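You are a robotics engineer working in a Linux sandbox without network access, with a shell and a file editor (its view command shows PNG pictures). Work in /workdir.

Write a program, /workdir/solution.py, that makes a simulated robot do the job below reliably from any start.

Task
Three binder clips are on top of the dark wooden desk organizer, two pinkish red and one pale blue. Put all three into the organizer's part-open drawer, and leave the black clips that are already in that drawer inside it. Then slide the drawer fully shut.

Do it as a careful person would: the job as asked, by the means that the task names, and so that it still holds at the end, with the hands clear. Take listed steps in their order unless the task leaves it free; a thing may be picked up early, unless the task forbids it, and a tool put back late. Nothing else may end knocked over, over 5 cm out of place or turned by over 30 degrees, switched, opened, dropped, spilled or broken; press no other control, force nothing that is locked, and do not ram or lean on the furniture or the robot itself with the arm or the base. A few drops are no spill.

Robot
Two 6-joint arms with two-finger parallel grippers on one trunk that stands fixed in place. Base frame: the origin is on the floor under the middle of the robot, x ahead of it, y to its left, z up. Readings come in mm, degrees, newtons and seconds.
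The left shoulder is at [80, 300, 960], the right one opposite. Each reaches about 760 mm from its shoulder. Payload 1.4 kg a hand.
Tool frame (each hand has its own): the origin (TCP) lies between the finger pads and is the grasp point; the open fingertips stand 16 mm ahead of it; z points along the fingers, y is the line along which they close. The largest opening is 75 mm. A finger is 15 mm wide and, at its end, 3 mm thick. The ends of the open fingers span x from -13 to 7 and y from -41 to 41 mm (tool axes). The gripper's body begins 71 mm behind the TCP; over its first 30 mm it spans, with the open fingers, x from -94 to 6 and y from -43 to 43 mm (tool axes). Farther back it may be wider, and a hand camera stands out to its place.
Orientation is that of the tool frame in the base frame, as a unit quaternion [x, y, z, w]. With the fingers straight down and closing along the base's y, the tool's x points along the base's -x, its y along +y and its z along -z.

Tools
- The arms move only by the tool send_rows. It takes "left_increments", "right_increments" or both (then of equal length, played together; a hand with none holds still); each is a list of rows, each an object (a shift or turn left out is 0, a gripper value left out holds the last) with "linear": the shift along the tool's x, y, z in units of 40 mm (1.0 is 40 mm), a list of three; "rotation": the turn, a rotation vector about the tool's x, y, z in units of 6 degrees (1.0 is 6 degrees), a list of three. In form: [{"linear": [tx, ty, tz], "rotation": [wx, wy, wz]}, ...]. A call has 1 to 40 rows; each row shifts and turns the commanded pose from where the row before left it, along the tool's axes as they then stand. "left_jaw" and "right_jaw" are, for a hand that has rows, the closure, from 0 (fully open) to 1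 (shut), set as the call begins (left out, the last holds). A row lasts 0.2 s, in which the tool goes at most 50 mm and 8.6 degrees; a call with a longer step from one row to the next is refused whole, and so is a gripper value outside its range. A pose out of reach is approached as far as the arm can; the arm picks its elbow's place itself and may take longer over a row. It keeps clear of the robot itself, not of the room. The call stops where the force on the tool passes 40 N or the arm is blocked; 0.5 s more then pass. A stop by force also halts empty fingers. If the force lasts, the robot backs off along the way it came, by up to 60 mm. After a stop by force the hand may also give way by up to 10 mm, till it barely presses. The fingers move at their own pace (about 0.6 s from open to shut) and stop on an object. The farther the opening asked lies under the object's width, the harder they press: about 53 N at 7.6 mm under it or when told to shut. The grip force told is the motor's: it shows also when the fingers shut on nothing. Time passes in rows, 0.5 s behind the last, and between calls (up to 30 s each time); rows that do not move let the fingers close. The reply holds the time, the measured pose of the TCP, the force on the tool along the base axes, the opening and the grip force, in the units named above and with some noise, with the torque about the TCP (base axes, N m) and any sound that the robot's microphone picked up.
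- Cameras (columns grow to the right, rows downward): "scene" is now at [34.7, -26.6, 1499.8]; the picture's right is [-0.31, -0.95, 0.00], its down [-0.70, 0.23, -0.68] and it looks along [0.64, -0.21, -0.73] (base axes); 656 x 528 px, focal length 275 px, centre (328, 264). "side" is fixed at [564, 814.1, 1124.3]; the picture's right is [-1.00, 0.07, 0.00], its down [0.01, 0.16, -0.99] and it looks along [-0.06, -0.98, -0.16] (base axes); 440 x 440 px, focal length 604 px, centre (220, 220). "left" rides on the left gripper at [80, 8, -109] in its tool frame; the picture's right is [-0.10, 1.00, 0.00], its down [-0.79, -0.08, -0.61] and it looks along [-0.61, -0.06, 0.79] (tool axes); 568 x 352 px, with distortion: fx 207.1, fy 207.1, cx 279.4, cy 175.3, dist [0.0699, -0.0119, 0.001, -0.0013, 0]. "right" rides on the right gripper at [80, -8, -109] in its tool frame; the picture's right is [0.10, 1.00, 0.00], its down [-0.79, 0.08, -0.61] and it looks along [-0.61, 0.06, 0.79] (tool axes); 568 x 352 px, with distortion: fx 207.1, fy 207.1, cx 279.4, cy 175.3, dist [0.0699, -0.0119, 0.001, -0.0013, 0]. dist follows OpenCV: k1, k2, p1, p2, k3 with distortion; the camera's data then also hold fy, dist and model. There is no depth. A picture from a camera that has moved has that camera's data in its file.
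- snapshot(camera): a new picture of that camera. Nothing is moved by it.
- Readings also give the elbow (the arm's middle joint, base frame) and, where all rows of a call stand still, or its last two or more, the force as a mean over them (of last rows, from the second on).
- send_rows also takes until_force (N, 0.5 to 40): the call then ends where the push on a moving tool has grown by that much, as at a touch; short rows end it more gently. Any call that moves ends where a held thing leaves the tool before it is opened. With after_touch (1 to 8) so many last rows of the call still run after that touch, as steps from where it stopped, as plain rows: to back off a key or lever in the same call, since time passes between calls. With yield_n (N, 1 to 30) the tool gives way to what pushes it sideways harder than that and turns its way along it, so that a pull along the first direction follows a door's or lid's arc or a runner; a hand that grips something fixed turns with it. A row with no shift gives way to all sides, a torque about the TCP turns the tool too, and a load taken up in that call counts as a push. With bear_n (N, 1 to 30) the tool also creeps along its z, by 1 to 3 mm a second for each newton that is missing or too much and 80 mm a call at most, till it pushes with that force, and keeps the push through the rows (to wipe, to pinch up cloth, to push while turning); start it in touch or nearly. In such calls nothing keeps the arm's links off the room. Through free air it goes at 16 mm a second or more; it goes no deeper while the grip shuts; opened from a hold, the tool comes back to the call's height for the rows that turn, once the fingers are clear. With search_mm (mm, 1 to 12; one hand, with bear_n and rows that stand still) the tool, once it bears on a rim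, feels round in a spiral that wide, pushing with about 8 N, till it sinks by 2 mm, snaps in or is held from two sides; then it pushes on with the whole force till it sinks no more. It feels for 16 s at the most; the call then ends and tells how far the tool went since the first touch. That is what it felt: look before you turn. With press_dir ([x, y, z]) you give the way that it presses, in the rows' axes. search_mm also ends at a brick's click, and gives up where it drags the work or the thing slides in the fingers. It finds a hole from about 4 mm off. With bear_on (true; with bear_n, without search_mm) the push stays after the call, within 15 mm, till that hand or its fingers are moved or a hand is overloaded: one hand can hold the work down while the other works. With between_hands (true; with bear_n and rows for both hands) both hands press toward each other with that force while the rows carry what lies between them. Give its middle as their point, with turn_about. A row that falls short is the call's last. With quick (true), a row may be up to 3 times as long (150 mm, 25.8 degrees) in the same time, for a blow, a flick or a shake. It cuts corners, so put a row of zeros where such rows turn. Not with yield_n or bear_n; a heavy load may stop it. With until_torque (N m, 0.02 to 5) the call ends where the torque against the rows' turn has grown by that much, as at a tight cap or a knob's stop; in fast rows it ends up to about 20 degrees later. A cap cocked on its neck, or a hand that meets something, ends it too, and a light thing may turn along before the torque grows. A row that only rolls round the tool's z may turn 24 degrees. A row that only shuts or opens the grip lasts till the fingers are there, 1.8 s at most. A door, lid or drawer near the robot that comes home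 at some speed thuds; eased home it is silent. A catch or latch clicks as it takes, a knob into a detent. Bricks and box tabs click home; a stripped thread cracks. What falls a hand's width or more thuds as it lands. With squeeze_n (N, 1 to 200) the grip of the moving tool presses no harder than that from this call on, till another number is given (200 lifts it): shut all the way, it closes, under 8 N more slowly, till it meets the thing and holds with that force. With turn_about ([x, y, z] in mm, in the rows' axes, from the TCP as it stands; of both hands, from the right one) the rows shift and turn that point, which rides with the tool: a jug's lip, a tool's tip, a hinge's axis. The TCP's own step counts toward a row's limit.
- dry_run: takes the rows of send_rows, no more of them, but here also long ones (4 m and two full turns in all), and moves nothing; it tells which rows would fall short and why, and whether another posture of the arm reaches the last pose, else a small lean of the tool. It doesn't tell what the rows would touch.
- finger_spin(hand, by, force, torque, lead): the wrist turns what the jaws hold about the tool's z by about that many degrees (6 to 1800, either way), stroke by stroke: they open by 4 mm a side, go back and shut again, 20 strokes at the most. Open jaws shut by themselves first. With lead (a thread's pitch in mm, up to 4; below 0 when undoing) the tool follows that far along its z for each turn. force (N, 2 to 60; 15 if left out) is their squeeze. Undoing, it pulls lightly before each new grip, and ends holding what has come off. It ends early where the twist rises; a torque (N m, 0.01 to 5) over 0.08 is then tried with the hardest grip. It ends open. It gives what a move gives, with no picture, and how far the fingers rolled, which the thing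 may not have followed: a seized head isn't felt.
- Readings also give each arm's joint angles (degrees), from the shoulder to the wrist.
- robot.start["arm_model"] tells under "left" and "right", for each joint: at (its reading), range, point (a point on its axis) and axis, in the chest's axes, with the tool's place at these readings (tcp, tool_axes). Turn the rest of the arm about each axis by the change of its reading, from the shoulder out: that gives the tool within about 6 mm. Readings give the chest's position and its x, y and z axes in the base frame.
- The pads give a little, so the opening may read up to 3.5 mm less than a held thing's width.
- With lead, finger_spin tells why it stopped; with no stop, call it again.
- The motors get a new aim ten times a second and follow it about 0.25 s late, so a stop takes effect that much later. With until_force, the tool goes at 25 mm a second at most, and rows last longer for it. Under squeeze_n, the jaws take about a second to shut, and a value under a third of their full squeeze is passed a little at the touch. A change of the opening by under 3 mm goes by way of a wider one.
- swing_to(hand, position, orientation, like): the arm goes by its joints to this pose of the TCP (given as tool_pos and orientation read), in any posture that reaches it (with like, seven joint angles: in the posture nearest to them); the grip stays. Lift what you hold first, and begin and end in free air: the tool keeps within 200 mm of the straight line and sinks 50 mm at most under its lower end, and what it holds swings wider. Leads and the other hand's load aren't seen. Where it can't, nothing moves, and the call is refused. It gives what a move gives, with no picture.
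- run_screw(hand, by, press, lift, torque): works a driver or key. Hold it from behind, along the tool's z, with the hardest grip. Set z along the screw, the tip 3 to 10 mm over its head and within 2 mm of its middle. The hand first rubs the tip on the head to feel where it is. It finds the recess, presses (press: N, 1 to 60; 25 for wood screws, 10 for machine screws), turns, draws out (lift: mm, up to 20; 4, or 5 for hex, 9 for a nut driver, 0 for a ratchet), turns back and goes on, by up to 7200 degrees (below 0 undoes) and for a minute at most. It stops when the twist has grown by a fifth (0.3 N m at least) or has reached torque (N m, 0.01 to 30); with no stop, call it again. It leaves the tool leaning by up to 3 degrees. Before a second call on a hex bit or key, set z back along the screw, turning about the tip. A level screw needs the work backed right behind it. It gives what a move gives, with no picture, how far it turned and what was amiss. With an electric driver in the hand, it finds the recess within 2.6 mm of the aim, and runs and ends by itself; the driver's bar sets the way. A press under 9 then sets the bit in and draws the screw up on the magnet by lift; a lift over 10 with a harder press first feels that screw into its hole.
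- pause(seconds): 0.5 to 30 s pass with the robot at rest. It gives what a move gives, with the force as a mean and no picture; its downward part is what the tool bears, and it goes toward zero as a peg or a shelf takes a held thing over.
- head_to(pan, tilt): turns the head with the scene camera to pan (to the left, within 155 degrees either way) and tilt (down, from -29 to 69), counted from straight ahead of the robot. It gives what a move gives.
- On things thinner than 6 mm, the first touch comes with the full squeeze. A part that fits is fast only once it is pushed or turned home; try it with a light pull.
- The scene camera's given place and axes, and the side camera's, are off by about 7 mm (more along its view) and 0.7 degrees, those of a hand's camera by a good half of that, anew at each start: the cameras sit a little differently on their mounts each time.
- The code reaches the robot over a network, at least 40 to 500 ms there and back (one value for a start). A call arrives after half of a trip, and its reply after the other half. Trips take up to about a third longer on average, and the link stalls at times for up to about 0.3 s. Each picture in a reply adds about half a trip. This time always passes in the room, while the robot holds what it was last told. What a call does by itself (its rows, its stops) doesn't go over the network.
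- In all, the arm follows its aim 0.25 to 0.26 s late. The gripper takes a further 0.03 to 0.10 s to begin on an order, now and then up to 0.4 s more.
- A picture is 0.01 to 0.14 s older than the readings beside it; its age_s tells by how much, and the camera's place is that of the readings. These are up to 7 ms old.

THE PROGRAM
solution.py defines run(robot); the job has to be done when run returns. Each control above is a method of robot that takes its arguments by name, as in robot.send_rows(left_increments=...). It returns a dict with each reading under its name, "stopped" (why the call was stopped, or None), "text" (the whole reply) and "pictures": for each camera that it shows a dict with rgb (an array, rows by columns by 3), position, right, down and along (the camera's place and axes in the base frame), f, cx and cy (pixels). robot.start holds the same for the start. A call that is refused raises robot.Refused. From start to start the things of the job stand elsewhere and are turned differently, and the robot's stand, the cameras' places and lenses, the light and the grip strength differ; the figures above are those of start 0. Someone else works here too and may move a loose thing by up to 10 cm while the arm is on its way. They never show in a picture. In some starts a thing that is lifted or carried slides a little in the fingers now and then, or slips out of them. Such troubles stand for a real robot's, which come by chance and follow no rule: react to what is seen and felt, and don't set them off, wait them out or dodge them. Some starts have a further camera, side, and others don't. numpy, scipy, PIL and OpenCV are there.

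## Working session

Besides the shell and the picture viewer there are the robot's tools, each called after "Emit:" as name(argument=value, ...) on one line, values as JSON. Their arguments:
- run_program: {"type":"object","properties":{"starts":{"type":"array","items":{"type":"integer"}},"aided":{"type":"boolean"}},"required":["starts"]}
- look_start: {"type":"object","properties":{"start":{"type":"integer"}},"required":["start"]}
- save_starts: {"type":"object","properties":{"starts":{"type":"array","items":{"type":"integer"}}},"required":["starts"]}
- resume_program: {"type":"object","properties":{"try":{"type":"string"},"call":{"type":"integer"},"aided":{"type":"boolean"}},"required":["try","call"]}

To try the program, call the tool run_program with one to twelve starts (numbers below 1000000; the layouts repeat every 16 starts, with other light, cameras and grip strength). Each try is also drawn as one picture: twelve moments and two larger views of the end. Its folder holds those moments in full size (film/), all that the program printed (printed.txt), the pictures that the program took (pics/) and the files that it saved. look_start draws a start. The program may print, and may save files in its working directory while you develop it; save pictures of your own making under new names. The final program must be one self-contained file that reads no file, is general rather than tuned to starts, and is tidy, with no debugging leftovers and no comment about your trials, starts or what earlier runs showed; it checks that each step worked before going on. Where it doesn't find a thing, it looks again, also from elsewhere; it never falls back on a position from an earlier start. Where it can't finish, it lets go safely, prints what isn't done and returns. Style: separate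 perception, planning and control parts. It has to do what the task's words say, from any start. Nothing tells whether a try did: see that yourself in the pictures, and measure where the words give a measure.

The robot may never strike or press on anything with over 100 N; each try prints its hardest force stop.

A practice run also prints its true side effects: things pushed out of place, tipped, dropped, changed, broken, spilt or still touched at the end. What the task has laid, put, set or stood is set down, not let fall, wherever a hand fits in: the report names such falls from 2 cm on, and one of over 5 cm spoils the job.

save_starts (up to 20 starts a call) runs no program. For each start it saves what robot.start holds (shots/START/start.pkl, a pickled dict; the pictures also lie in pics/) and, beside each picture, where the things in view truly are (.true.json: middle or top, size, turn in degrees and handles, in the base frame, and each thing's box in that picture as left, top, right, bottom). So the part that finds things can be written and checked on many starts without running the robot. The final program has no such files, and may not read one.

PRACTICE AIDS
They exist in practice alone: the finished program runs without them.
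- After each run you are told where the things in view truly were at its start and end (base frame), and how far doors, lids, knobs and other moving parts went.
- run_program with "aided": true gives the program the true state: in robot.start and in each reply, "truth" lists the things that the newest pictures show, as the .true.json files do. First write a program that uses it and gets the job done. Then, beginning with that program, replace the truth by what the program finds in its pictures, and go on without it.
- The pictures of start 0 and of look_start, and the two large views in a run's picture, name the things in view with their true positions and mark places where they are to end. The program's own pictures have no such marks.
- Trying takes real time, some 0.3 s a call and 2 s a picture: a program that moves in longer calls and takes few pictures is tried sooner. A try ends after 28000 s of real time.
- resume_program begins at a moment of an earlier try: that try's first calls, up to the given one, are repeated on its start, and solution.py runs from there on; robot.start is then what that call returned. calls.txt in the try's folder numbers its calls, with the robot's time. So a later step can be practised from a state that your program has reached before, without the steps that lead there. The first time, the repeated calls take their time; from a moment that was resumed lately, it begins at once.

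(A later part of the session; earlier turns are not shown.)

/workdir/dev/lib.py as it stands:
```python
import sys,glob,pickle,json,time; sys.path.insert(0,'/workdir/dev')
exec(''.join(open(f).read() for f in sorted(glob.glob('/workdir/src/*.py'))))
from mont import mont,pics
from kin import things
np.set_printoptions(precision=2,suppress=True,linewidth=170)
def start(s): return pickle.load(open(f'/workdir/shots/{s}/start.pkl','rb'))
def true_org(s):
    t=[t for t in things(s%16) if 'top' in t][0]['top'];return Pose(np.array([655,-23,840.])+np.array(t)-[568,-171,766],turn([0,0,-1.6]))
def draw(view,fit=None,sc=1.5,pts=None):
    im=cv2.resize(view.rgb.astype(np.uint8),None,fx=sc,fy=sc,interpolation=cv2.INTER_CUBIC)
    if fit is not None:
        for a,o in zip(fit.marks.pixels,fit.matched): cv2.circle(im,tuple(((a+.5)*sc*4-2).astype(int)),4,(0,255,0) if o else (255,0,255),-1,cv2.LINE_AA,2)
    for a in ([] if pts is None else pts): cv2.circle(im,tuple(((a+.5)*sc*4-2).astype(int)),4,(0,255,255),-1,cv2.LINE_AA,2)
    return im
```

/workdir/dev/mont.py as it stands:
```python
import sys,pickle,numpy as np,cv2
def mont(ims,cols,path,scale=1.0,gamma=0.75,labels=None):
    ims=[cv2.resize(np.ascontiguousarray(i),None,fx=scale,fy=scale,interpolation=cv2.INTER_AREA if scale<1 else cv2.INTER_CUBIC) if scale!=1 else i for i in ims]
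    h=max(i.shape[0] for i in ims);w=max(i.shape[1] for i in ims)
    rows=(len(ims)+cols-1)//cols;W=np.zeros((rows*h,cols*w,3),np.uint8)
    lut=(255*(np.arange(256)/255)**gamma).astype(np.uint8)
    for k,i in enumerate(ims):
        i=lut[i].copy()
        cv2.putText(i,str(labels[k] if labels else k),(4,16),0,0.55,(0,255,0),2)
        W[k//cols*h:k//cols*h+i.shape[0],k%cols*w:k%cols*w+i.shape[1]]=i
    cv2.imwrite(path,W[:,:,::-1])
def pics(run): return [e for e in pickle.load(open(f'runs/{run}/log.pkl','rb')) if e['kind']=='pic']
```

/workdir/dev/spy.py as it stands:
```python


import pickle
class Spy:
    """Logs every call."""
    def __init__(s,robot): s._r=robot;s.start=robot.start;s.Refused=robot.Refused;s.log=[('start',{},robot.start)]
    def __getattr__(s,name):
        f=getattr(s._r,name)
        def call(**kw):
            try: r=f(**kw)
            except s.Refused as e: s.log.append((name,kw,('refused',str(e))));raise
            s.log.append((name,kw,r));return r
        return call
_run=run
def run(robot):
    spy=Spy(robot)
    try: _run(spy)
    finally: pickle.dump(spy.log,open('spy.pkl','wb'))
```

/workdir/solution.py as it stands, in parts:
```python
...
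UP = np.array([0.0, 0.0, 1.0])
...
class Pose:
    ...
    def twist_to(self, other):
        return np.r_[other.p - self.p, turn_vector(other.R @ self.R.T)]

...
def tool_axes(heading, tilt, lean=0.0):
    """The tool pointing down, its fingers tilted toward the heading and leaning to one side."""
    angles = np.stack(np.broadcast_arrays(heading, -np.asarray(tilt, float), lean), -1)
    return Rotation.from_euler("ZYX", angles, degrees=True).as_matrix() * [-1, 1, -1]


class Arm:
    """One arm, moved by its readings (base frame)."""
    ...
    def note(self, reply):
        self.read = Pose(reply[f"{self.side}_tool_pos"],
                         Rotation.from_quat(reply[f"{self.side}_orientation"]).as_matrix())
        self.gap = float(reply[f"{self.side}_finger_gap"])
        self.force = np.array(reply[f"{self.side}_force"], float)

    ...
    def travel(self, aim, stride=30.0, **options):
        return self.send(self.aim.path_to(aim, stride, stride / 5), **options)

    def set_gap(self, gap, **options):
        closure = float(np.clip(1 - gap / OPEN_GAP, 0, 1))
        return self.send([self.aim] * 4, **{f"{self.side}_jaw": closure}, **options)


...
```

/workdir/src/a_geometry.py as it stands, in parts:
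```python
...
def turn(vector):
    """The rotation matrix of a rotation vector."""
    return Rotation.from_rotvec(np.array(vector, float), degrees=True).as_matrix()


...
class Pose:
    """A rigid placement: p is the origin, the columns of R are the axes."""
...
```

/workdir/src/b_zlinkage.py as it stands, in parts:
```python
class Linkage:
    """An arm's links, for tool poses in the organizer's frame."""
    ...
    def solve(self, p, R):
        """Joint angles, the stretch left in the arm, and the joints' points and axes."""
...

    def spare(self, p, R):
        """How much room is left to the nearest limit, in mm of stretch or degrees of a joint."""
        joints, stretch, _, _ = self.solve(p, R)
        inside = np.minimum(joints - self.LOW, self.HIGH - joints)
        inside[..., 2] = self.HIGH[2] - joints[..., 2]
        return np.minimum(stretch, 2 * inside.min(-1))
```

```bash
cd /workdir; cat > /tmp/t2.py <<'E'
import sys; sys.path.insert(0,'dev')
from lib import *
log=pickle.load(open('runs/007_start0/spy.pkl','rb'))
st=log[0][2];lk=Linkage(st,'left',Pose())
rd=lambda r:Pose(r['left_tool_pos'],Rotation.from_quat(r['left_orientation']).as_matrix())
aim=rd(st);q0=None
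for name,kw,r in log[1:100]:
    if name!='send_rows' or 'left_increments' not in kw: continue
    for row in kw['left_increments']: aim=aim@Pose(np.array(row['linear'])*40,turn(np.array(row['rotation'])*6))
    qc=lk.solve(aim.p,aim.R)[0];qr=lk.solve(rd(r).p,rd(r).R)[0]
    if q0 is None:q0=qc
    print(len(kw['left_increments']),'dq',(qc-q0)[:4],'err',(qr-qc)[:6],'xyz',(rd(r).p-aim.p).round(1),kw.get('left_jaw',''),kw.get('squeeze_n',''));q0=qc
E
python /tmp/t2.py
```

```text
13 dq [0. 0. 0. 0.] err [ 0.22 -1.33  1.55 -1.23  0.36  0.1 ] xyz [1.2 0.9 5.9]  
1 dq [ 0.    1.97 -6.15  4.18] err [ 0.15 -1.04  0.81 -0.76  0.33  0.04] xyz [1.3 0.2 6.8]  
1 dq [  0.     5.29 -12.91   7.62] err [ 0.16 -3.16  6.57 -3.01  0.36  0.12] xyz [-2.4  1.6 -1.8]  
1 dq [ 0. -1.  0.  1.] err [ 0.11  0.39  6.24 -0.84  0.33  0.07] xyz [-14.6   5.8 -39.8]  
1 dq [ 0.   -0.99  0.    0.99] err [ 0.14  2.16  3.21 -1.74  0.3   0.12] xyz [ -8.1   3.8 -40.7]  
1 dq [ 0.   -0.97  0.    0.97] err [ 0.1   0.72  4.07 -4.36  0.23  0.1 ] xyz [ -3.2   1.7 -29.2]  
1 dq [ 0.    0.97  0.   -0.97] err [  0.11  -4.62  14.41 -10.26   0.27   0.08] xyz [ -0.8   0.8 -24.7]  
1 dq [ 0.    0.99  0.   -0.99] err [  0.14  -6.52  18.93 -11.63   0.36   0.07] xyz [ -3.6   1.9 -28.7]  
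1 dq [ 0.  1.  0. -1.] err [  0.13  -8.58  23.76 -13.98   0.28   0.15] xyz [ -4.6   2.4 -31.5]  
1 dq [ 0.   -5.29 12.91 -7.62] err [ 0.12 -4.   14.44 -9.25  0.28  0.14] xyz [ -4.7   2.4 -31.4]  
1 dq [ 0.   -1.97  6.15 -4.18] err [ 0.12 -2.51 11.41 -7.84  0.35  0.14] xyz [ -4.5   2.1 -30.9]  
1 dq [ 0.    0.47 -1.59  1.13] err [ 0.07 -3.1  13.12 -8.93  0.22  0.12] xyz [ -5.    2.1 -33.5]  
1 dq [ 0.    0.56 -1.78  1.22] err [ 0.12 -3.73 14.46 -9.79  0.32  0.16] xyz [ -4.7   2.3 -33.7]  
1 dq [ 0.    0.68 -2.03  1.35] err [  0.1   -4.46  15.12 -10.26   0.33   0.07] xyz [ -3.4   1.4 -29.4]  
1 dq [ 0.    0.87 -2.42  1.55] err [  0.12  -5.3   16.78 -10.92   0.32   0.2 ] xyz [ -4.1   2.1 -29.6]  
1 dq [-0.    1.24 -3.16  1.92] err [  0.1   -6.78  18.93 -12.13   0.3    0.01] xyz [ -3.4   1.5 -25.3]  
1 dq [ 0.    2.71 -6.18  3.47] err [  0.09  -9.72  23.33 -14.46   0.26   0.11] xyz [ -2.    1.1 -17.1]  
1 dq [ 0.    0.63 -1.9   1.28] err [  0.17 -10.27  24.72 -14.97   0.4    0.1 ] xyz [ -3.2   1.9 -19.2]  
1 dq [ 0.  -0.3  0.   0.3] err [  0.09  -9.62  22.89 -14.12   0.25   0.11] xyz [ -2.4   1.2 -16.4]  
1 dq [ 0.   0.3  0.  -0.3] err [  0.1   -9.76  23.6  -14.18   0.34   0.15] xyz [ -3.2   1.4 -18.8]  
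1 dq [ 0.   -0.63  1.9  -1.28] err [  0.08  -8.81  22.36 -13.4    0.36   0.07] xyz [ -3.6   1.2 -22.2]  
1 dq [ 0.   -2.71  6.18 -3.47] err [  0.09  -6.37  18.01 -11.25   0.36   0.18] xyz [ -4.1   1.6 -25.3]  
1 dq [ 0.   -1.24  3.16 -1.92] err [  0.04  -4.75  15.94 -10.12   0.31   0.07] xyz [ -5.    1.5 -31.3]  
1 dq [ 0.   -0.87  2.42 -1.55] err [ 0.08 -4.05 14.58 -9.58  0.3   0.12] xyz [ -4.5   1.8 -31.3]  
1 dq [ 0.   -0.68  2.03 -1.35] err [ 0.04 -3.56 13.6  -9.07  0.27  0.09] xyz [ -4.8   1.5 -31.3]  
1 dq [ 0.   -0.56  1.78 -1.22] err [ 0.01 -3.07 12.49 -8.6   0.22  0.09] xyz [ -4.3   1.2 -30.5]  
1 dq [ 0.   -0.47  1.59 -1.13] err [ 0.03 -2.62 11.76 -8.07  0.3   0.06] xyz [ -5.    1.4 -31.6]  
5 dq [  0.     7.26 -19.06  11.8 ] err [  0.1  -10.55  24.93 -15.24   0.26   0.11] xyz [ -2.5   1.3 -17. ]  
5 dq [ 0.   -1.99  0.    1.99] err [ 0.1  -4.87 13.63 -9.56  0.43  0.17] xyz [ -1.6   0.5 -18.9]  
5 dq [ 0.   -1.92  0.    1.92] err [ 0.03  4.39  2.15 -1.99  0.21  0.05] xyz [-12.4   4.5 -60.2]  
5 dq [-0.    1.92  0.   -1.92] err [  0.08  -5.64  18.54 -12.51   0.36   0.17] xyz [ -3.1   1.1 -35.5]  
5 dq [-0.    1.99  0.   -1.99] err [  0.03  -9.82  27.98 -17.2    0.27   0.08] xyz [ -5.4   1.6 -39.4]  
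5 dq [ -0.    -7.26  19.06 -11.8 ] err [  0.17  -3.39  14.8  -10.6    0.27   0.12] xyz [ -5.1   3.1 -38.2]  
1 dq [-0.39 -4.92  9.24 -4.26] err [ 0.32 -1.58 11.23 -8.64  0.5   0.41] xyz [ -4.9   4.1 -38.4]  
1 dq [-0.41 -3.78  6.89 -3.04] err [ 0.17 -0.88  9.97 -8.18  0.42  0.41] xyz [ -5.3   2.9 -38.6]  
1 dq [-0.42 -3.23  5.74 -2.43] err [ 0.25 -0.44  9.12 -7.96  0.53  0.49] xyz [ -4.7   3.3 -38.1]  
1 dq [-0.44 -2.89  5.02 -2.05] err [ 0.08 -0.06  8.39 -7.58  0.44  0.33] xyz [ -5.3   1.9 -37.8]  
1 dq [-0.45 -2.65  4.52 -1.77] err [ 0.14  0.58  7.31 -6.98  0.43  0.38] xyz [ -4.4   2.3 -38. ]  
1 dq [ 0.45  2.65 -4.52  1.77] err [-0.12 -1.72  9.08 -8.09  0.18  0.03] xyz [ -5.1   0.3 -25.7]  
1 dq [ 0.44  2.89 -5.02  2.05] err [-0.31 -2.12 10.37 -8.8   0.09 -0.27] xyz [ -6.5  -1.1 -28.4]  
1 dq [ 0.42  3.23 -5.74  2.43] err [-0.3  -2.58 10.99 -9.15 -0.12 -0.29] xyz [ -5.1  -1.  -26.7]  
1 dq [ 0.41  3.78 -6.89  3.04] err [-0.35 -3.38 12.41 -9.83 -0.31 -0.4 ] xyz [ -4.7  -1.3 -25.9]  
1 dq [ 0.39  4.92 -9.24  4.26] err [ -0.29  -5.2   16.21 -11.95  -0.35  -0.43] xyz [ -4.4  -0.7 -26.4]  
1 dq [-0.12 -1.67  3.18 -1.49] err [ -0.2   -3.49  14.22 -10.63  -0.28  -0.36] xyz [ -5.1   0.4 -33.8]  
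1 dq [-0.12 -1.48  2.78 -1.28] err [-0.12 -2.23 13.08 -9.87 -0.26 -0.27] xyz [ -6.1   1.7 -40.8]  
1 dq [-0.12 -1.34  2.5  -1.14] err [-0.01 -2.21 12.39 -9.46 -0.17 -0.17] xyz [ -5.8   2.5 -37.7]  
1 dq [-0.12 -1.24  2.29 -1.03] err [-0.08 -1.54 11.39 -8.99 -0.27 -0.22] xyz [ -5.5   2.  -39.1]  
1 dq [-0.12 -1.16  2.13 -0.94] err [ 0.02 -1.47 10.91 -8.65 -0.05  0.06] xyz [ -5.6   2.6 -37.6]  
1 dq [-0.12 -1.1   1.99 -0.87] err [ 0.03 -1.13 10.4  -8.43 -0.17 -0.01] xyz [ -5.3   3.  -38.1]  
1 dq [-0.12 -1.04  1.88 -0.81] err [ 0.21 -0.85  9.92 -8.31  0.06  0.22] xyz [ -4.4   4.  -38.2]  
1 dq [-0.13 -1.    1.79 -0.76] err [ 0.22 -0.5   9.28 -7.92  0.1   0.21] xyz [ -4.2   3.9 -38.4]  
1 dq [ 0.13  1.   -1.79  0.76] err [ 0.08 -1.56 11.05 -8.82 -0.05  0.13] xyz [ -6.6   3.7 -37.5]  
1 dq [ 0.12  1.04 -1.88  0.81] err [ 0.12 -2.64 11.49 -9.35 -0.01  0.06] xyz [ -4.5   3.1 -28.8]  
1 dq [ 0.12  1.1  -1.99  0.87] err [-0.01 -3.32 12.4  -9.93 -0.12 -0.11] xyz [ -4.8   2.1 -26.6]  
1 dq [ 0.12  1.16 -2.13  0.94] err [-0.04 -3.39 12.46 -9.97  0.   -0.05] xyz [ -4.2   1.2 -26.1]  
1 dq [ 0.12  1.24 -2.29  1.03] err [ -0.13  -3.73  13.26 -10.36  -0.19  -0.21] xyz [ -4.6   0.8 -26.7]  
1 dq [ 0.12  1.34 -2.5   1.14] err [ -0.19  -3.9   13.43 -10.36  -0.22  -0.27] xyz [ -4.2   0.  -25.8]  
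1 dq [ 0.12  1.48 -2.78  1.28] err [ -0.26  -4.73  15.07 -11.28  -0.34  -0.41] xyz [ -4.8  -0.3 -25.7]  
1 dq [ 0.12  1.67 -3.18  1.49] err [ -0.31  -5.06  15.82 -11.55  -0.32  -0.48] xyz [ -4.7  -1.  -26.1]  
3 dq [-0.39 -4.11  5.43 -1.26] err [-0.08 -2.4  13.33 -9.95 -0.24 -0.24] xyz [ -5.4   1.8 -40.5]  
3 dq [-0.41 -3.49  4.12 -0.56] err [ 0.1  -2.31 12.68 -9.7  -0.03  0.15] xyz [ -4.6   3.1 -38.4]  
3 dq [-0.42 -3.12  3.31 -0.12] err [ 0.14 -1.92 11.87 -9.5   0.19  0.27] xyz [ -3.2   2.4 -37.9]  
3 dq [-0.44 -2.85  2.73  0.21] err [ 0.13 -2.19 12.09 -9.54  0.42  0.31] xyz [ -4.2   2.  -37.1]  
3 dq [ 0.44  2.85 -2.73 -0.21] err [-0.15 -3.86 13.08 -9.48  0.09 -0.02] xyz [ -7.4   1.2 -27.1]  
3 dq [ 0.42  3.12 -3.31  0.12] err [ -0.29  -4.15  13.78 -10.02   0.    -0.36] xyz [ -7.4  -0.4 -27. ]  
3 dq [ 0.41  3.49 -4.12  0.56] err [ -0.23  -4.46  14.48 -10.86  -0.17  -0.43] xyz [ -5.   -0.3 -26. ]  
3 dq [ 0.39  4.11 -5.43  1.26] err [ -0.3   -5.37  16.27 -11.82  -0.39  -0.55] xyz [ -4.9  -0.6 -25.3]  
1 dq [ 0.5  -1.16  2.22 -1.15] err [ -0.27  -4.2   14.57 -10.89  -0.47  -0.55] xyz [ -4.4  -0.3 -28.4]  
1 dq [ 0.51 -1.03  1.97 -1.02] err [ -0.31  -3.07  13.74 -10.14  -0.45  -0.47] xyz [ -6.3   0.  -35.9]  
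1 dq [ 0.51 -0.94  1.77 -0.92] err [-0.25 -2.27 12.76 -9.7  -0.46 -0.44] xyz [ -5.8   0.4 -38.7]  
1 dq [ 0.51 -0.86  1.62 -0.84] err [-0.28 -1.94 12.27 -9.43 -0.45 -0.48] xyz [ -6.1   0.1 -39.5]  
1 dq [-0.51  0.86 -1.62  0.84] err [  0.01  -2.82  13.87 -10.25  -0.11  -0.04] xyz [ -6.8   2.8 -39.3]  
1 dq [-0.51  0.94 -1.77  0.92] err [  0.26  -3.82  14.24 -10.74   0.15   0.13] xyz [ -3.9   3.9 -30.8]  
1 dq [-0.51  1.03 -1.97  1.02] err [  0.22  -4.71  14.83 -11.1    0.3    0.23] xyz [ -3.1   2.8 -24.8]  
1 dq [-0.5   1.16 -2.22  1.15] err [  0.2   -5.13  15.9  -11.65   0.35   0.32] xyz [ -3.4   2.7 -25.9]  
4 dq [0. 0. 0. 0.] err [  0.15  -5.01  15.63 -11.47   0.22  -0.06] xyz [ -3.3   2.2 -25.8] 0.7333333333333334 
4 dq [0. 0. 0. 0.] err [  0.09  -5.    15.62 -11.54   0.09   0.05] xyz [ -3.1   2.  -25.6] 0.0 
4 dq [0. 0. 0. 0.] err [  0.1   -5.02  15.67 -11.57   0.09   0.06] xyz [ -3.1   2.1 -25.7] 0.7333333333333334 
4 dq [0. 0. 0. 0.] err [  0.09  -5.04  15.73 -11.61   0.08   0.05] xyz [ -3.2   2.  -25.8] 0.0 
2 dq [  0.     5.27 -19.06  13.79] err [  0.08  -9.09  23.17 -14.99   0.08   0.04] xyz [ -5.3   2.7 -24.9]  
2 dq [  0.    -5.27  19.06 -13.79] err [  0.07  -3.04  15.32 -11.26   0.05   0.05] xyz [ -5.2   2.6 -43.7]  
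4 dq [0. 0. 0. 0.] err [  0.09  -2.95  15.26 -11.12   0.26   0.11] xyz [ -5.7   2.4 -44.5] 0.7333333333333334 
4 dq [0. 0. 0. 0.] err [  0.05  -3.7   15.8  -11.44   0.    -0.03] xyz [ -5.5   2.6 -39.7] 0.0 
4 dq [0. 0. 0. 0.] err [  0.04  -3.77  15.93 -11.5   -0.    -0.04] xyz [ -5.7   2.6 -39.7] 0.7333333333333334 
4 dq [0. 0. 0. 0.] err [  0.07  -3.78  15.91 -11.51   0.12  -0.04] xyz [ -5.6   2.5 -39.5] 0.0 
2 dq [  0.     5.27 -19.06  13.79] err [  0.1   -9.52  23.7  -15.52   0.19   0.07] xyz [ -4.8   2.4 -23. ]  
2 dq [  0.    -5.27  19.06 -13.79] err [  0.07  -3.24  15.69 -11.41   0.05   0.05] xyz [ -5.7   2.8 -43.6]  
4 dq [0. 0. 0. 0.] err [ -0.01  -3.92  15.91 -11.26   0.14  -0.02] xyz [ -6.6   2.  -38.6] 0.7333333333333334 20
4 dq [0. 0. 0. 0.] err [ -0.01  -3.92  15.89 -11.24   0.14  -0.02] xyz [ -6.6   2.  -38.5] 0.0 20
4 dq [0. 0. 0. 0.] err [ -0.02  -3.85  15.68 -11.09   0.13  -0.03] xyz [ -6.5   1.8 -38.1] 0.7333333333333334 20
4 dq [0. 0. 0. 0.] err [ -0.02  -3.85  15.65 -11.07   0.13  -0.03] xyz [ -6.5   1.8 -38. ] 0.0 20
4 dq [0. 0. 0. 0.] err [ -0.03  -3.8   15.54 -11.     0.13  -0.03] xyz [ -6.4   1.7 -37.9] 0.0 200
5 dq [ 13.97  -4.93  16.75 -26.93] err [-0.17 -1.97  9.82 -8.19 -0.29 -0.1 ] xyz [ -6.5  -0.3 -26.4]  
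1 dq [ 0.    0.12 -2.49  2.37] err [-0.1  -2.21 11.   -9.31 -0.42 -0.22] xyz [ -5.4   0.6 -29.3]  
1 dq [-0.    0.3  -2.83  2.53] err [ -0.12  -2.71  12.21 -10.02  -0.44  -0.23] xyz [ -5.3   0.4 -30.6]  
1 dq [ 0.    0.54 -3.28  2.75] err [ -0.12  -3.29  12.76 -10.34  -0.43  -0.25] xyz [ -3.7   0.2 -27.2]  
1 dq [ 0.    0.86 -3.91  3.05] err [ -0.04  -4.32  14.93 -11.21  -0.23  -0.14] xyz [ -5.    0.7 -28.9]  
1 dq [-0.    1.38 -4.94  3.56] err [ -0.08  -5.63  16.48 -11.97  -0.24  -0.18] xyz [ -3.8   0.1 -23.1]  
```

```bash
cd /workdir; python - <<'E'
s=open('src/b_zlinkage.py').read()
s=s.replace('''    def spare(self, p, R):''','''    def joints(self, pose):
        return self.solve(pose.p, pose.R)[0]

    def pose(self, joints):
        """The tool's pose at the joint angles."""
        swivel, lean, elbow, nod, wag, roll = np.radians(joints)
        out = np.array([np.cos(swivel), np.sin(swivel), 0])

        def toward(from_up):
            return np.sin(from_up) * out + np.cos(from_up) * UP

        link, ahead = toward(lean + elbow + nod), toward(lean + elbow + nod - np.pi / 2)
        wrist = (self.SHOULDER_OUT * out + self.UPPER * toward(lean) + self.WRIST * link
                 + self.FORE * toward(lean + elbow - np.radians(self.FORE_BEND)))
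        z = np.cos(wag) * np.cross(UP, out) + np.sin(wag) * link
        x = np.sin(roll) * np.cross(ahead, z) - np.cos(roll) * ahead
        return self.root @ Pose(wrist, np.c_[x, np.cross(z, x), z]) @ Pose(self.TOOL)

    def spare(self, p, R):''')
open('src/b_zlinkage.py','w').write(s)
E
cat > /tmp/t3.py <<'E'
import sys; sys.path.insert(0,'dev')
from lib import *
lk=Linkage(start(0),'left',Pose())
for P in (Pose([560,150,1000],tool_axes(-10,45,5)),Pose([420,200,850],tool_axes(30,20)),Pose([620,109,875],tool_axes(0,36)),Pose([620,109,875],tool_axes(0,50))):
    q=lk.joints(P);print(q,lk.spare(P.p,P.R),P.twist_to(lk.pose(q)))
E
python /tmp/t3.py
cat > dev/e3.py <<'E'
def run(robot):
    L=Arm(robot,'left');R=Arm(robot,'right')
    rng=np.random.default_rng(0)
    for A,poses in ((L,(Pose([560,250,1010],tool_axes(0,50)),Pose([400,330,900],tool_axes(0,25)))),(R,(Pose([540,-250,1000],tool_axes(10,45)),))):
        lk=Linkage(robot.start,A.side,Pose())
        for P in poses:
            A.note(robot.swing_to(hand=A.side,position=P.p.tolist(),orientation=Rotation.from_matrix(P.R).as_quat().tolist()));A.aim=P
            q0=lk.joints(P);q=q0.copy()
            for k in range(45):
                size=rng.choice([.4,1,2.5]);q=q0+np.clip(q-q0+size*rng.normal(size=6),-3.5,3.5)
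                A.travel(lk.pose(q),rng.choice([5,10,30]))
                if k%9==8: A.set_gap(20 if k%2 else 75)
E
cat src/*.py dev/e3.py dev/spy.py > solution.py
```

```text
[-19.87  25.9   76.95  33.2   78.07  -7.12] 76.38519618990745 [ 0. -0.  0.  0. -0.  0.]
[-17.25  22.   108.05  36.08  75.45 -45.48] 97.83912123146251 [ 0. -0.  0.  0. -0.  0.]
[-20.97  56.28  49.75  39.82  77.85 -17.24] 25.185048320548276 [ 0. -0.  0. -0. -0.  0.]
[-22.49  44.68  78.16   9.41  72.95 -14.91] 79.2617943025432 [ 0. -0.  0.  0. -0.  0.]
```

Emit:
run_program(starts=[0,1,2], aided=true)

```text
start 0: the program ran to its end; ended at 158 s after 153 calls; force stops 0; side effects: none; picture: runs/008_start0/film.png
truly, at the start (base frame, mm): binder clip middle [618.0, 109.0, 858.0], turned -2.0 degrees; clip drawer top [568.0, -171.0, 766.0], turned -92.0 degrees; binder clip middle [673.0, 59.0, 858.0], turned -47.0 degrees; binder clip middle [587.0, 21.0, 858.0], turned -131.0 degrees; clip drawer middle [539.0, -170.0, 782.0], slid to 80.0 (shut 0.0, open 110.0); glasses case lid middle [607.0, -127.0, 870.0], turned to -0.0 degrees (shut 0.0, open 100.0); glasses case middle [607.0, -127.0, 850.0], turned -88.0 degrees; binder clip middle [560.0, -201.0, 784.0], turned -10.0 degrees; binder clip middle [563.0, -81.0, 784.0], turned -90.0 degrees; binder clip middle [582.0, -141.0, 784.0], turned -50.0 degrees; binder clip middle [579.0, -261.0, 784.0], turned 30.0 degrees; stamp drawer middle [627.0, 128.0, 782.0], slid to 0.0 (shut 0.0, open 110.0)
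truly, at the end (base frame, mm): binder clip middle [618.0, 109.0, 858.0], turned -2.0 degrees; clip drawer top [568.0, -171.0, 766.0], turned -92.0 degrees; binder clip middle [673.0, 59.0, 858.0], turned -47.0 degrees; binder clip middle [587.0, 21.0, 858.0], turned -131.0 degrees; clip drawer middle [539.0, -170.0, 782.0], slid to 80.0 (shut 0.0, open 110.0); glasses case lid middle [607.0, -127.0, 870.0], turned to -0.0 degrees (shut 0.0, open 100.0); binder clip middle [579.0, -261.0, 784.0], turned 30.0 degrees; glasses case middle [607.0, -127.0, 850.0], turned -88.0 degrees; binder clip middle [560.0, -201.0, 784.0], turned -10.0 degrees; pencil middle [735.0, -375.0, 853.0], turned -83.0 degrees; knitted hat middle [762.0, -202.0, 876.0]; pen middle [730.0, -408.0, 849.0], turned -107.0 degrees; binder clip middle [582.0, -141.0, 784.0], turned -50.0 degrees; pen middle [745.0, -406.0, 850.0], turned -46.0 degrees; pencil cup middle [735.0, -392.0, 829.0], turned -90.0 degrees; staple remover middle [641.0, -457.0, 800.0], turned -160.0 degrees
truly, parts that move: clip drawer slides from 0 (shut) to 110 (open) mm: 80 at the start, 80 to 80 on the way, 80 at the end; glasses case lid turns from 0 (shut) to 100 (open) degrees: -0 at the start, -0 to -0 on the way, -0 at the end; stamp drawer slides from 0 (shut) to 110 (open) mm: 0 at the start, 0 to 0 on the way, 0 at the end; berry box wall-side flap turns from -88 (shut) to 175 (open) degrees: 22 at the start, 22 to 22 on the way, 22 at the end

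start 1: the program ran to its end; ended at 193 s after 153 calls; force stops 0; side effects: none; picture: runs/008_start1/film.png
truly, at the start (base frame, mm): binder clip middle [665.0, 184.0, 858.0], turned -140.0 degrees; clip drawer top [568.0, -221.0, 766.0], turned -92.0 degrees; binder clip middle [638.0, -48.0, 858.0], turned -140.0 degrees; binder clip middle [585.0, 52.0, 858.0], turned 166.0 degrees; clip drawer middle [539.0, -220.0, 782.0], slid to 80.0 (shut 0.0, open 110.0); glasses case lid middle [607.0, -177.0, 870.0], turned to -0.0 degrees (shut 0.0, open 100.0); glasses case middle [607.0, -177.0, 850.0], turned -88.0 degrees; binder clip middle [563.0, -131.0, 784.0], turned -90.0 degrees; binder clip middle [560.0, -251.0, 784.0], turned -10.0 degrees; binder clip middle [582.0, -191.0, 784.0], turned -50.0 degrees; binder clip middle [579.0, -311.0, 784.0], turned 30.0 degrees; desk organizer middle [655.0, -73.0, 798.0], turned -92.0 degrees
truly, at the end (base frame, mm): binder clip middle [665.0, 184.0, 858.0], turned -140.0 degrees; clip drawer top [568.0, -221.0, 766.0], turned -92.0 degrees; binder clip middle [638.0, -48.0, 858.0], turned -140.0 degrees; binder clip middle [585.0, 52.0, 858.0], turned 166.0 degrees; clip drawer middle [539.0, -220.0, 782.0], slid to 80.0 (shut 0.0, open 110.0); glasses case lid middle [607.0, -177.0, 870.0], turned to -0.0 degrees (shut 0.0, open 100.0); glasses case middle [607.0, -177.0, 850.0], turned -88.0 degrees; binder clip middle [579.0, -311.0, 784.0], turned 30.0 degrees; binder clip middle [560.0, -251.0, 784.0], turned -10.0 degrees; binder clip middle [582.0, -191.0, 784.0], turned -50.0 degrees; knitted hat middle [762.0, -252.0, 876.0]; binder clip middle [563.0, -131.0,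 784.0], turned -90.0 degrees; pencil middle [735.0, -425.0, 853.0], turned -83.0 degrees; pen middle [730.0, -458.0, 849.0], turned -107.0 degrees; pen middle [745.0, -456.0, 850.0], turned -46.0 degrees; pencil cup middle [735.0, -442.0, 829.0], turned -90.0 degrees
truly, parts that move: clip drawer slides from 0 (shut) to 110 (open) mm: 80 at the start, 80 to 80 on the way, 80 at the end; glasses case lid turns from 0 (shut) to 100 (open) degrees: -0 at the start, -0 to -0 on the way, -0 at the end; stamp drawer slides from 0 (shut) to 110 (open) mm: 0 at the start, 0 to 0 on the way, 0 at the end; berry box wall-side flap turns from -88 (shut) to 175 (open) degrees: 22 at the start, 22 to 22 on the way, 22 at the end

start 2: the program ran to its end; ended at 169 s after 153 calls; force stops 0; side effects: none; picture: runs/008_start2/film.png
truly, at the start (base frame, mm): binder clip middle [698.0, 284.0, 858.0], turned -138.0 degrees; clip drawer top [568.0, -121.0, 766.0], turned -92.0 degrees; binder clip middle [618.0, 220.0, 858.0], turned 175.0 degrees; binder clip middle [681.0, 151.0, 858.0], turned 37.0 degrees; clip drawer middle [539.0, -120.0, 782.0], slid to 80.0 (shut 0.0, open 110.0); glasses case lid middle [607.0, -77.0, 870.0], turned to -0.0 degrees (shut 0.0, open 100.0); binder clip middle [560.0, -151.0, 784.0], turned -10.0 degrees; glasses case middle [607.0, -77.0, 850.0], turned -88.0 degrees; binder clip middle [563.0, -31.0, 784.0], turned -90.0 degrees; binder clip middle [582.0, -91.0, 784.0], turned -50.0 degrees; binder clip middle [579.0, -211.0, 784.0], turned 30.0 degrees
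truly, at the end (base frame, mm): binder clip middle [698.0, 284.0, 858.0], turned -138.0 degrees; clip drawer top [568.0, -121.0, 766.0], turned -92.0 degrees; binder clip middle [618.0, 220.0, 858.0], turned 175.0 degrees; binder clip middle [681.0, 151.0, 858.0], turned 37.0 degrees; clip drawer middle [539.0, -120.0, 782.0], slid to 80.0 (shut 0.0, open 110.0); binder clip middle [579.0, -211.0, 784.0], turned 30.0 degrees; pencil middle [736.0, -325.0, 853.0], turned -83.0 degrees; pen middle [731.0, -358.0, 849.0], turned -107.0 degrees; staple remover middle [641.0, -407.0, 800.0], turned -160.0 degrees; binder clip middle [560.0, -151.0, 784.0], turned -10.0 degrees; glasses case lid middle [607.0, -77.0, 870.0], turned to -0.0 degrees (shut 0.0, open 100.0); pen middle [745.0, -356.0, 850.0], turned -46.0 degrees; pencil cup middle [735.0, -342.0, 829.0], turned -90.0 degrees; composition book middle [665.0, -375.0, 770.0], turned -91.0 degrees; glasses case middle [607.0, -77.0, 850.0], turned -88.0 degrees; knitted hat middle [762.0, -152.0, 876.0]
truly, parts that move: clip drawer slides from 0 (shut) to 110 (open) mm: 80 at the start, 80 to 80 on the way, 80 at the end; glasses case lid turns from 0 (shut) to 100 (open) degrees: -0 at the start, -0 to -0 on the way, -0 at the end; stamp drawer slides from 0 (shut) to 110 (open) mm: 0 at the start, 0 to 0 on the way, 0 at the end; berry box wall-side flap turns from -88 (shut) to 175 (open) degrees: 22 at the start, 22 to 22 on the way, 22 at the end
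```

```bash
cd /workdir; cat > /tmp/t2.py <<'E'
import sys; sys.path.insert(0,'dev')
from lib import *
for s in (0,1,2):
    log=pickle.load(open(f'runs/008_start{s}/spy.pkl','rb'));st=log[0][2];segs=[]
    for name,kw,r in log[1:]:
        if name=='swing_to':
            h=kw['hand'];lk=Linkage(st,h,Pose());aim=Pose(kw['position'],Rotation.from_quat(kw['orientation']).as_matrix());segs.append([])
        else:
            for row in kw[h+'_increments']: aim=aim@Pose(np.array(row['linear'])*40,turn(np.array(row['rotation'])*6))
        rd=Pose(r[h+'_tool_pos'],Rotation.from_quat(r[h+'_orientation']).as_matrix())
        segs[-1].append((lk.joints(aim),lk.joints(rd),h+'_jaw' in kw,len(kw.get(h+'_increments',[]))))
    for k,seg in enumerate(segs):
        qc,qr=np.array([x[0] for x in seg]),np.array([x[1] for x in seg]);out=[]
        if s==0 and k==0:
            for i in range(24): print((qc[i]-qc[max(i-1,0)])[1:4],'t',(qc-qr)[i],seg[i][2:])
        for j in range(6):
            best=None
            for lo in np.arange(-2.5,1,.05):
                for hi in np.arange(lo,2.5,.05):
                    pred=np.clip(qr[:-1,j],qc[1:,j]-hi,qc[1:,j]-lo);e=np.sqrt(np.mean((pred-qr[1:,j])**2))
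                    if best is None or e<best[0]: best=(e,(lo+hi)/2,(hi-lo)/2)
            out.append('%5.2f+-%4.2f(%4.2f)'%(best[1],best[2],best[0]))
        print(s,k,' '.join(out))
E
python /tmp/t2.py
```

```text
[0. 0. 0.] t [-0.34  0.68  0.14 -0.11 -0.56 -0.5 ] (False, 0)
[ 1.6   0.26 -1.34] t [-0.3   0.83  0.09 -0.3   0.18  0.58] (False, 2)
[-3.16 -1.56  0.1 ] t [-0.37 -0.92 -0.49 -0.37 -0.6   0.06] (False, 2)
[-1.36 -0.79  1.03] t [-0.13 -0.45 -0.92  0.46  0.39 -0.04] (False, 1)
[0.14 0.36 0.04] t [-0.15 -0.3  -0.57  0.5   0.13 -0.06] (False, 1)
[-0.72 -0.21 -0.16] t [ 0.03 -0.7  -0.65  0.17  0.5   0.04] (False, 1)
[-0.    0.78  1.49] t [-0.07 -0.5   0.06  0.48 -0.02  0.38] (False, 3)
[ 0.66 -0.78  2.33] t [ 0.19  0.13 -0.69  0.64  0.41  0.29] (False, 3)
[-0.66 -0.   -0.  ] t [ 0.18 -0.44 -0.59  0.42 -0.34  0.18] (False, 1)
[ 0.   -1.56 -1.09] t [ 0.29 -0.5  -0.52 -0.36 -0.11  0.06] (False, 3)
[0. 0. 0.] t [ 0.26 -0.5  -0.46 -0.43 -0.13  0.04] (True, 4)
[-0.    1.58  1.09] t [ 0.26 -0.5   0.15  0.5   0.32 -0.4 ] (False, 2)
[ 1.   -0.62  0.  ] t [ 0.25  0.43 -0.31  0.13 -0.33 -0.52] (False, 2)
[ 0.8   0.08 -0.25] t [ 0.17  0.57 -0.37 -0.01 -0.57 -0.34] (False, 1)
[ 1.45  3.24 -1.89] t [ 0.19  0.65 -0.03 -0.03  0.04 -0.2 ] (False, 2)
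[-0.29  0.1   0.41] t [ 0.06  0.39 -0.    0.42  0.14 -0.4 ] (False, 1)
[ 0.2   0.4  -0.07] t [-0.18  0.61  0.21  0.09  0.09 -0.01] (False, 1)
[ 0.25 -0.9   0.15] t [-0.39  0.47 -0.42  0.11 -0.15 -0.01] (False, 1)
[ 0.28 -0.3   0.57] t [-0.36  0.68 -0.6   0.53 -0.06  0.25] (False, 1)
[ 0.34  0.03 -0.57] t [-0.07  0.47 -0.49  0.15  0.   -0.01] (False, 1)
[0. 0. 0.] t [-0.08  0.48 -0.47  0.13 -0.01 -0.02] (True, 4)
[ 0.1  -0.23 -0.41] t [-0.15  0.45 -0.49 -0.11 -0.24  0.01] (False, 1)
[-0.01  1.04  1.4 ] t [ 0.19  0.38  0.18  0.53  0.04 -0.65] (False, 2)
[0.17 0.15 0.15] t [ 0.13  0.45  0.03  0.45  0.19 -0.23] (False, 1)
0 0 -0.03+-0.22(0.08) -0.03+-0.63(0.11) -0.15+-0.35(0.15)  0.12+-0.32(0.17)  0.02+-0.27(0.18)  0.02+-0.32(0.14)
0 1 -0.03+-0.22(0.11) -0.08+-0.48(0.12) -0.15+-0.35(0.14)  0.02+-0.22(0.17) -0.03+-0.27(0.14) -0.00+-0.30(0.14)
0 2 -0.10+-0.20(0.08) -0.15+-0.60(0.11)  0.10+-0.30(0.18) -0.08+-0.32(0.24) -0.13+-0.17(0.15) -0.10+-0.35(0.15)
1 0 -0.05+-0.20(0.10) -0.10+-0.70(0.14) -0.08+-0.42(0.20) -0.00+-0.35(0.18)  0.02+-0.18(0.16) -0.00+-0.30(0.12)
1 1  0.02+-0.22(0.13) -0.10+-0.60(0.16) -0.05+-0.35(0.15) -0.03+-0.27(0.20) -0.05+-0.20(0.14) -0.00+-0.35(0.16)
1 2 -0.10+-0.20(0.10) -0.13+-0.63(0.14)  0.17+-0.42(0.23) -0.20+-0.35(0.24) -0.10+-0.25(0.16) -0.13+-0.32(0.13)
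2 0 -0.03+-0.22(0.09) -0.10+-0.70(0.11) -0.13+-0.27(0.23)  0.02+-0.42(0.22) -0.00+-0.35(0.16) -0.03+-0.17(0.13)
2 1 -0.03+-0.22(0.10) -0.08+-0.48(0.14) -0.05+-0.45(0.14) -0.10+-0.25(0.16) -0.08+-0.32(0.14) -0.00+-0.25(0.13)
2 2 -0.08+-0.17(0.09) -0.13+-0.63(0.11) -0.00+-0.35(0.16) -0.05+-0.40(0.20) -0.13+-0.22(0.14) -0.10+-0.20(0.13)
```

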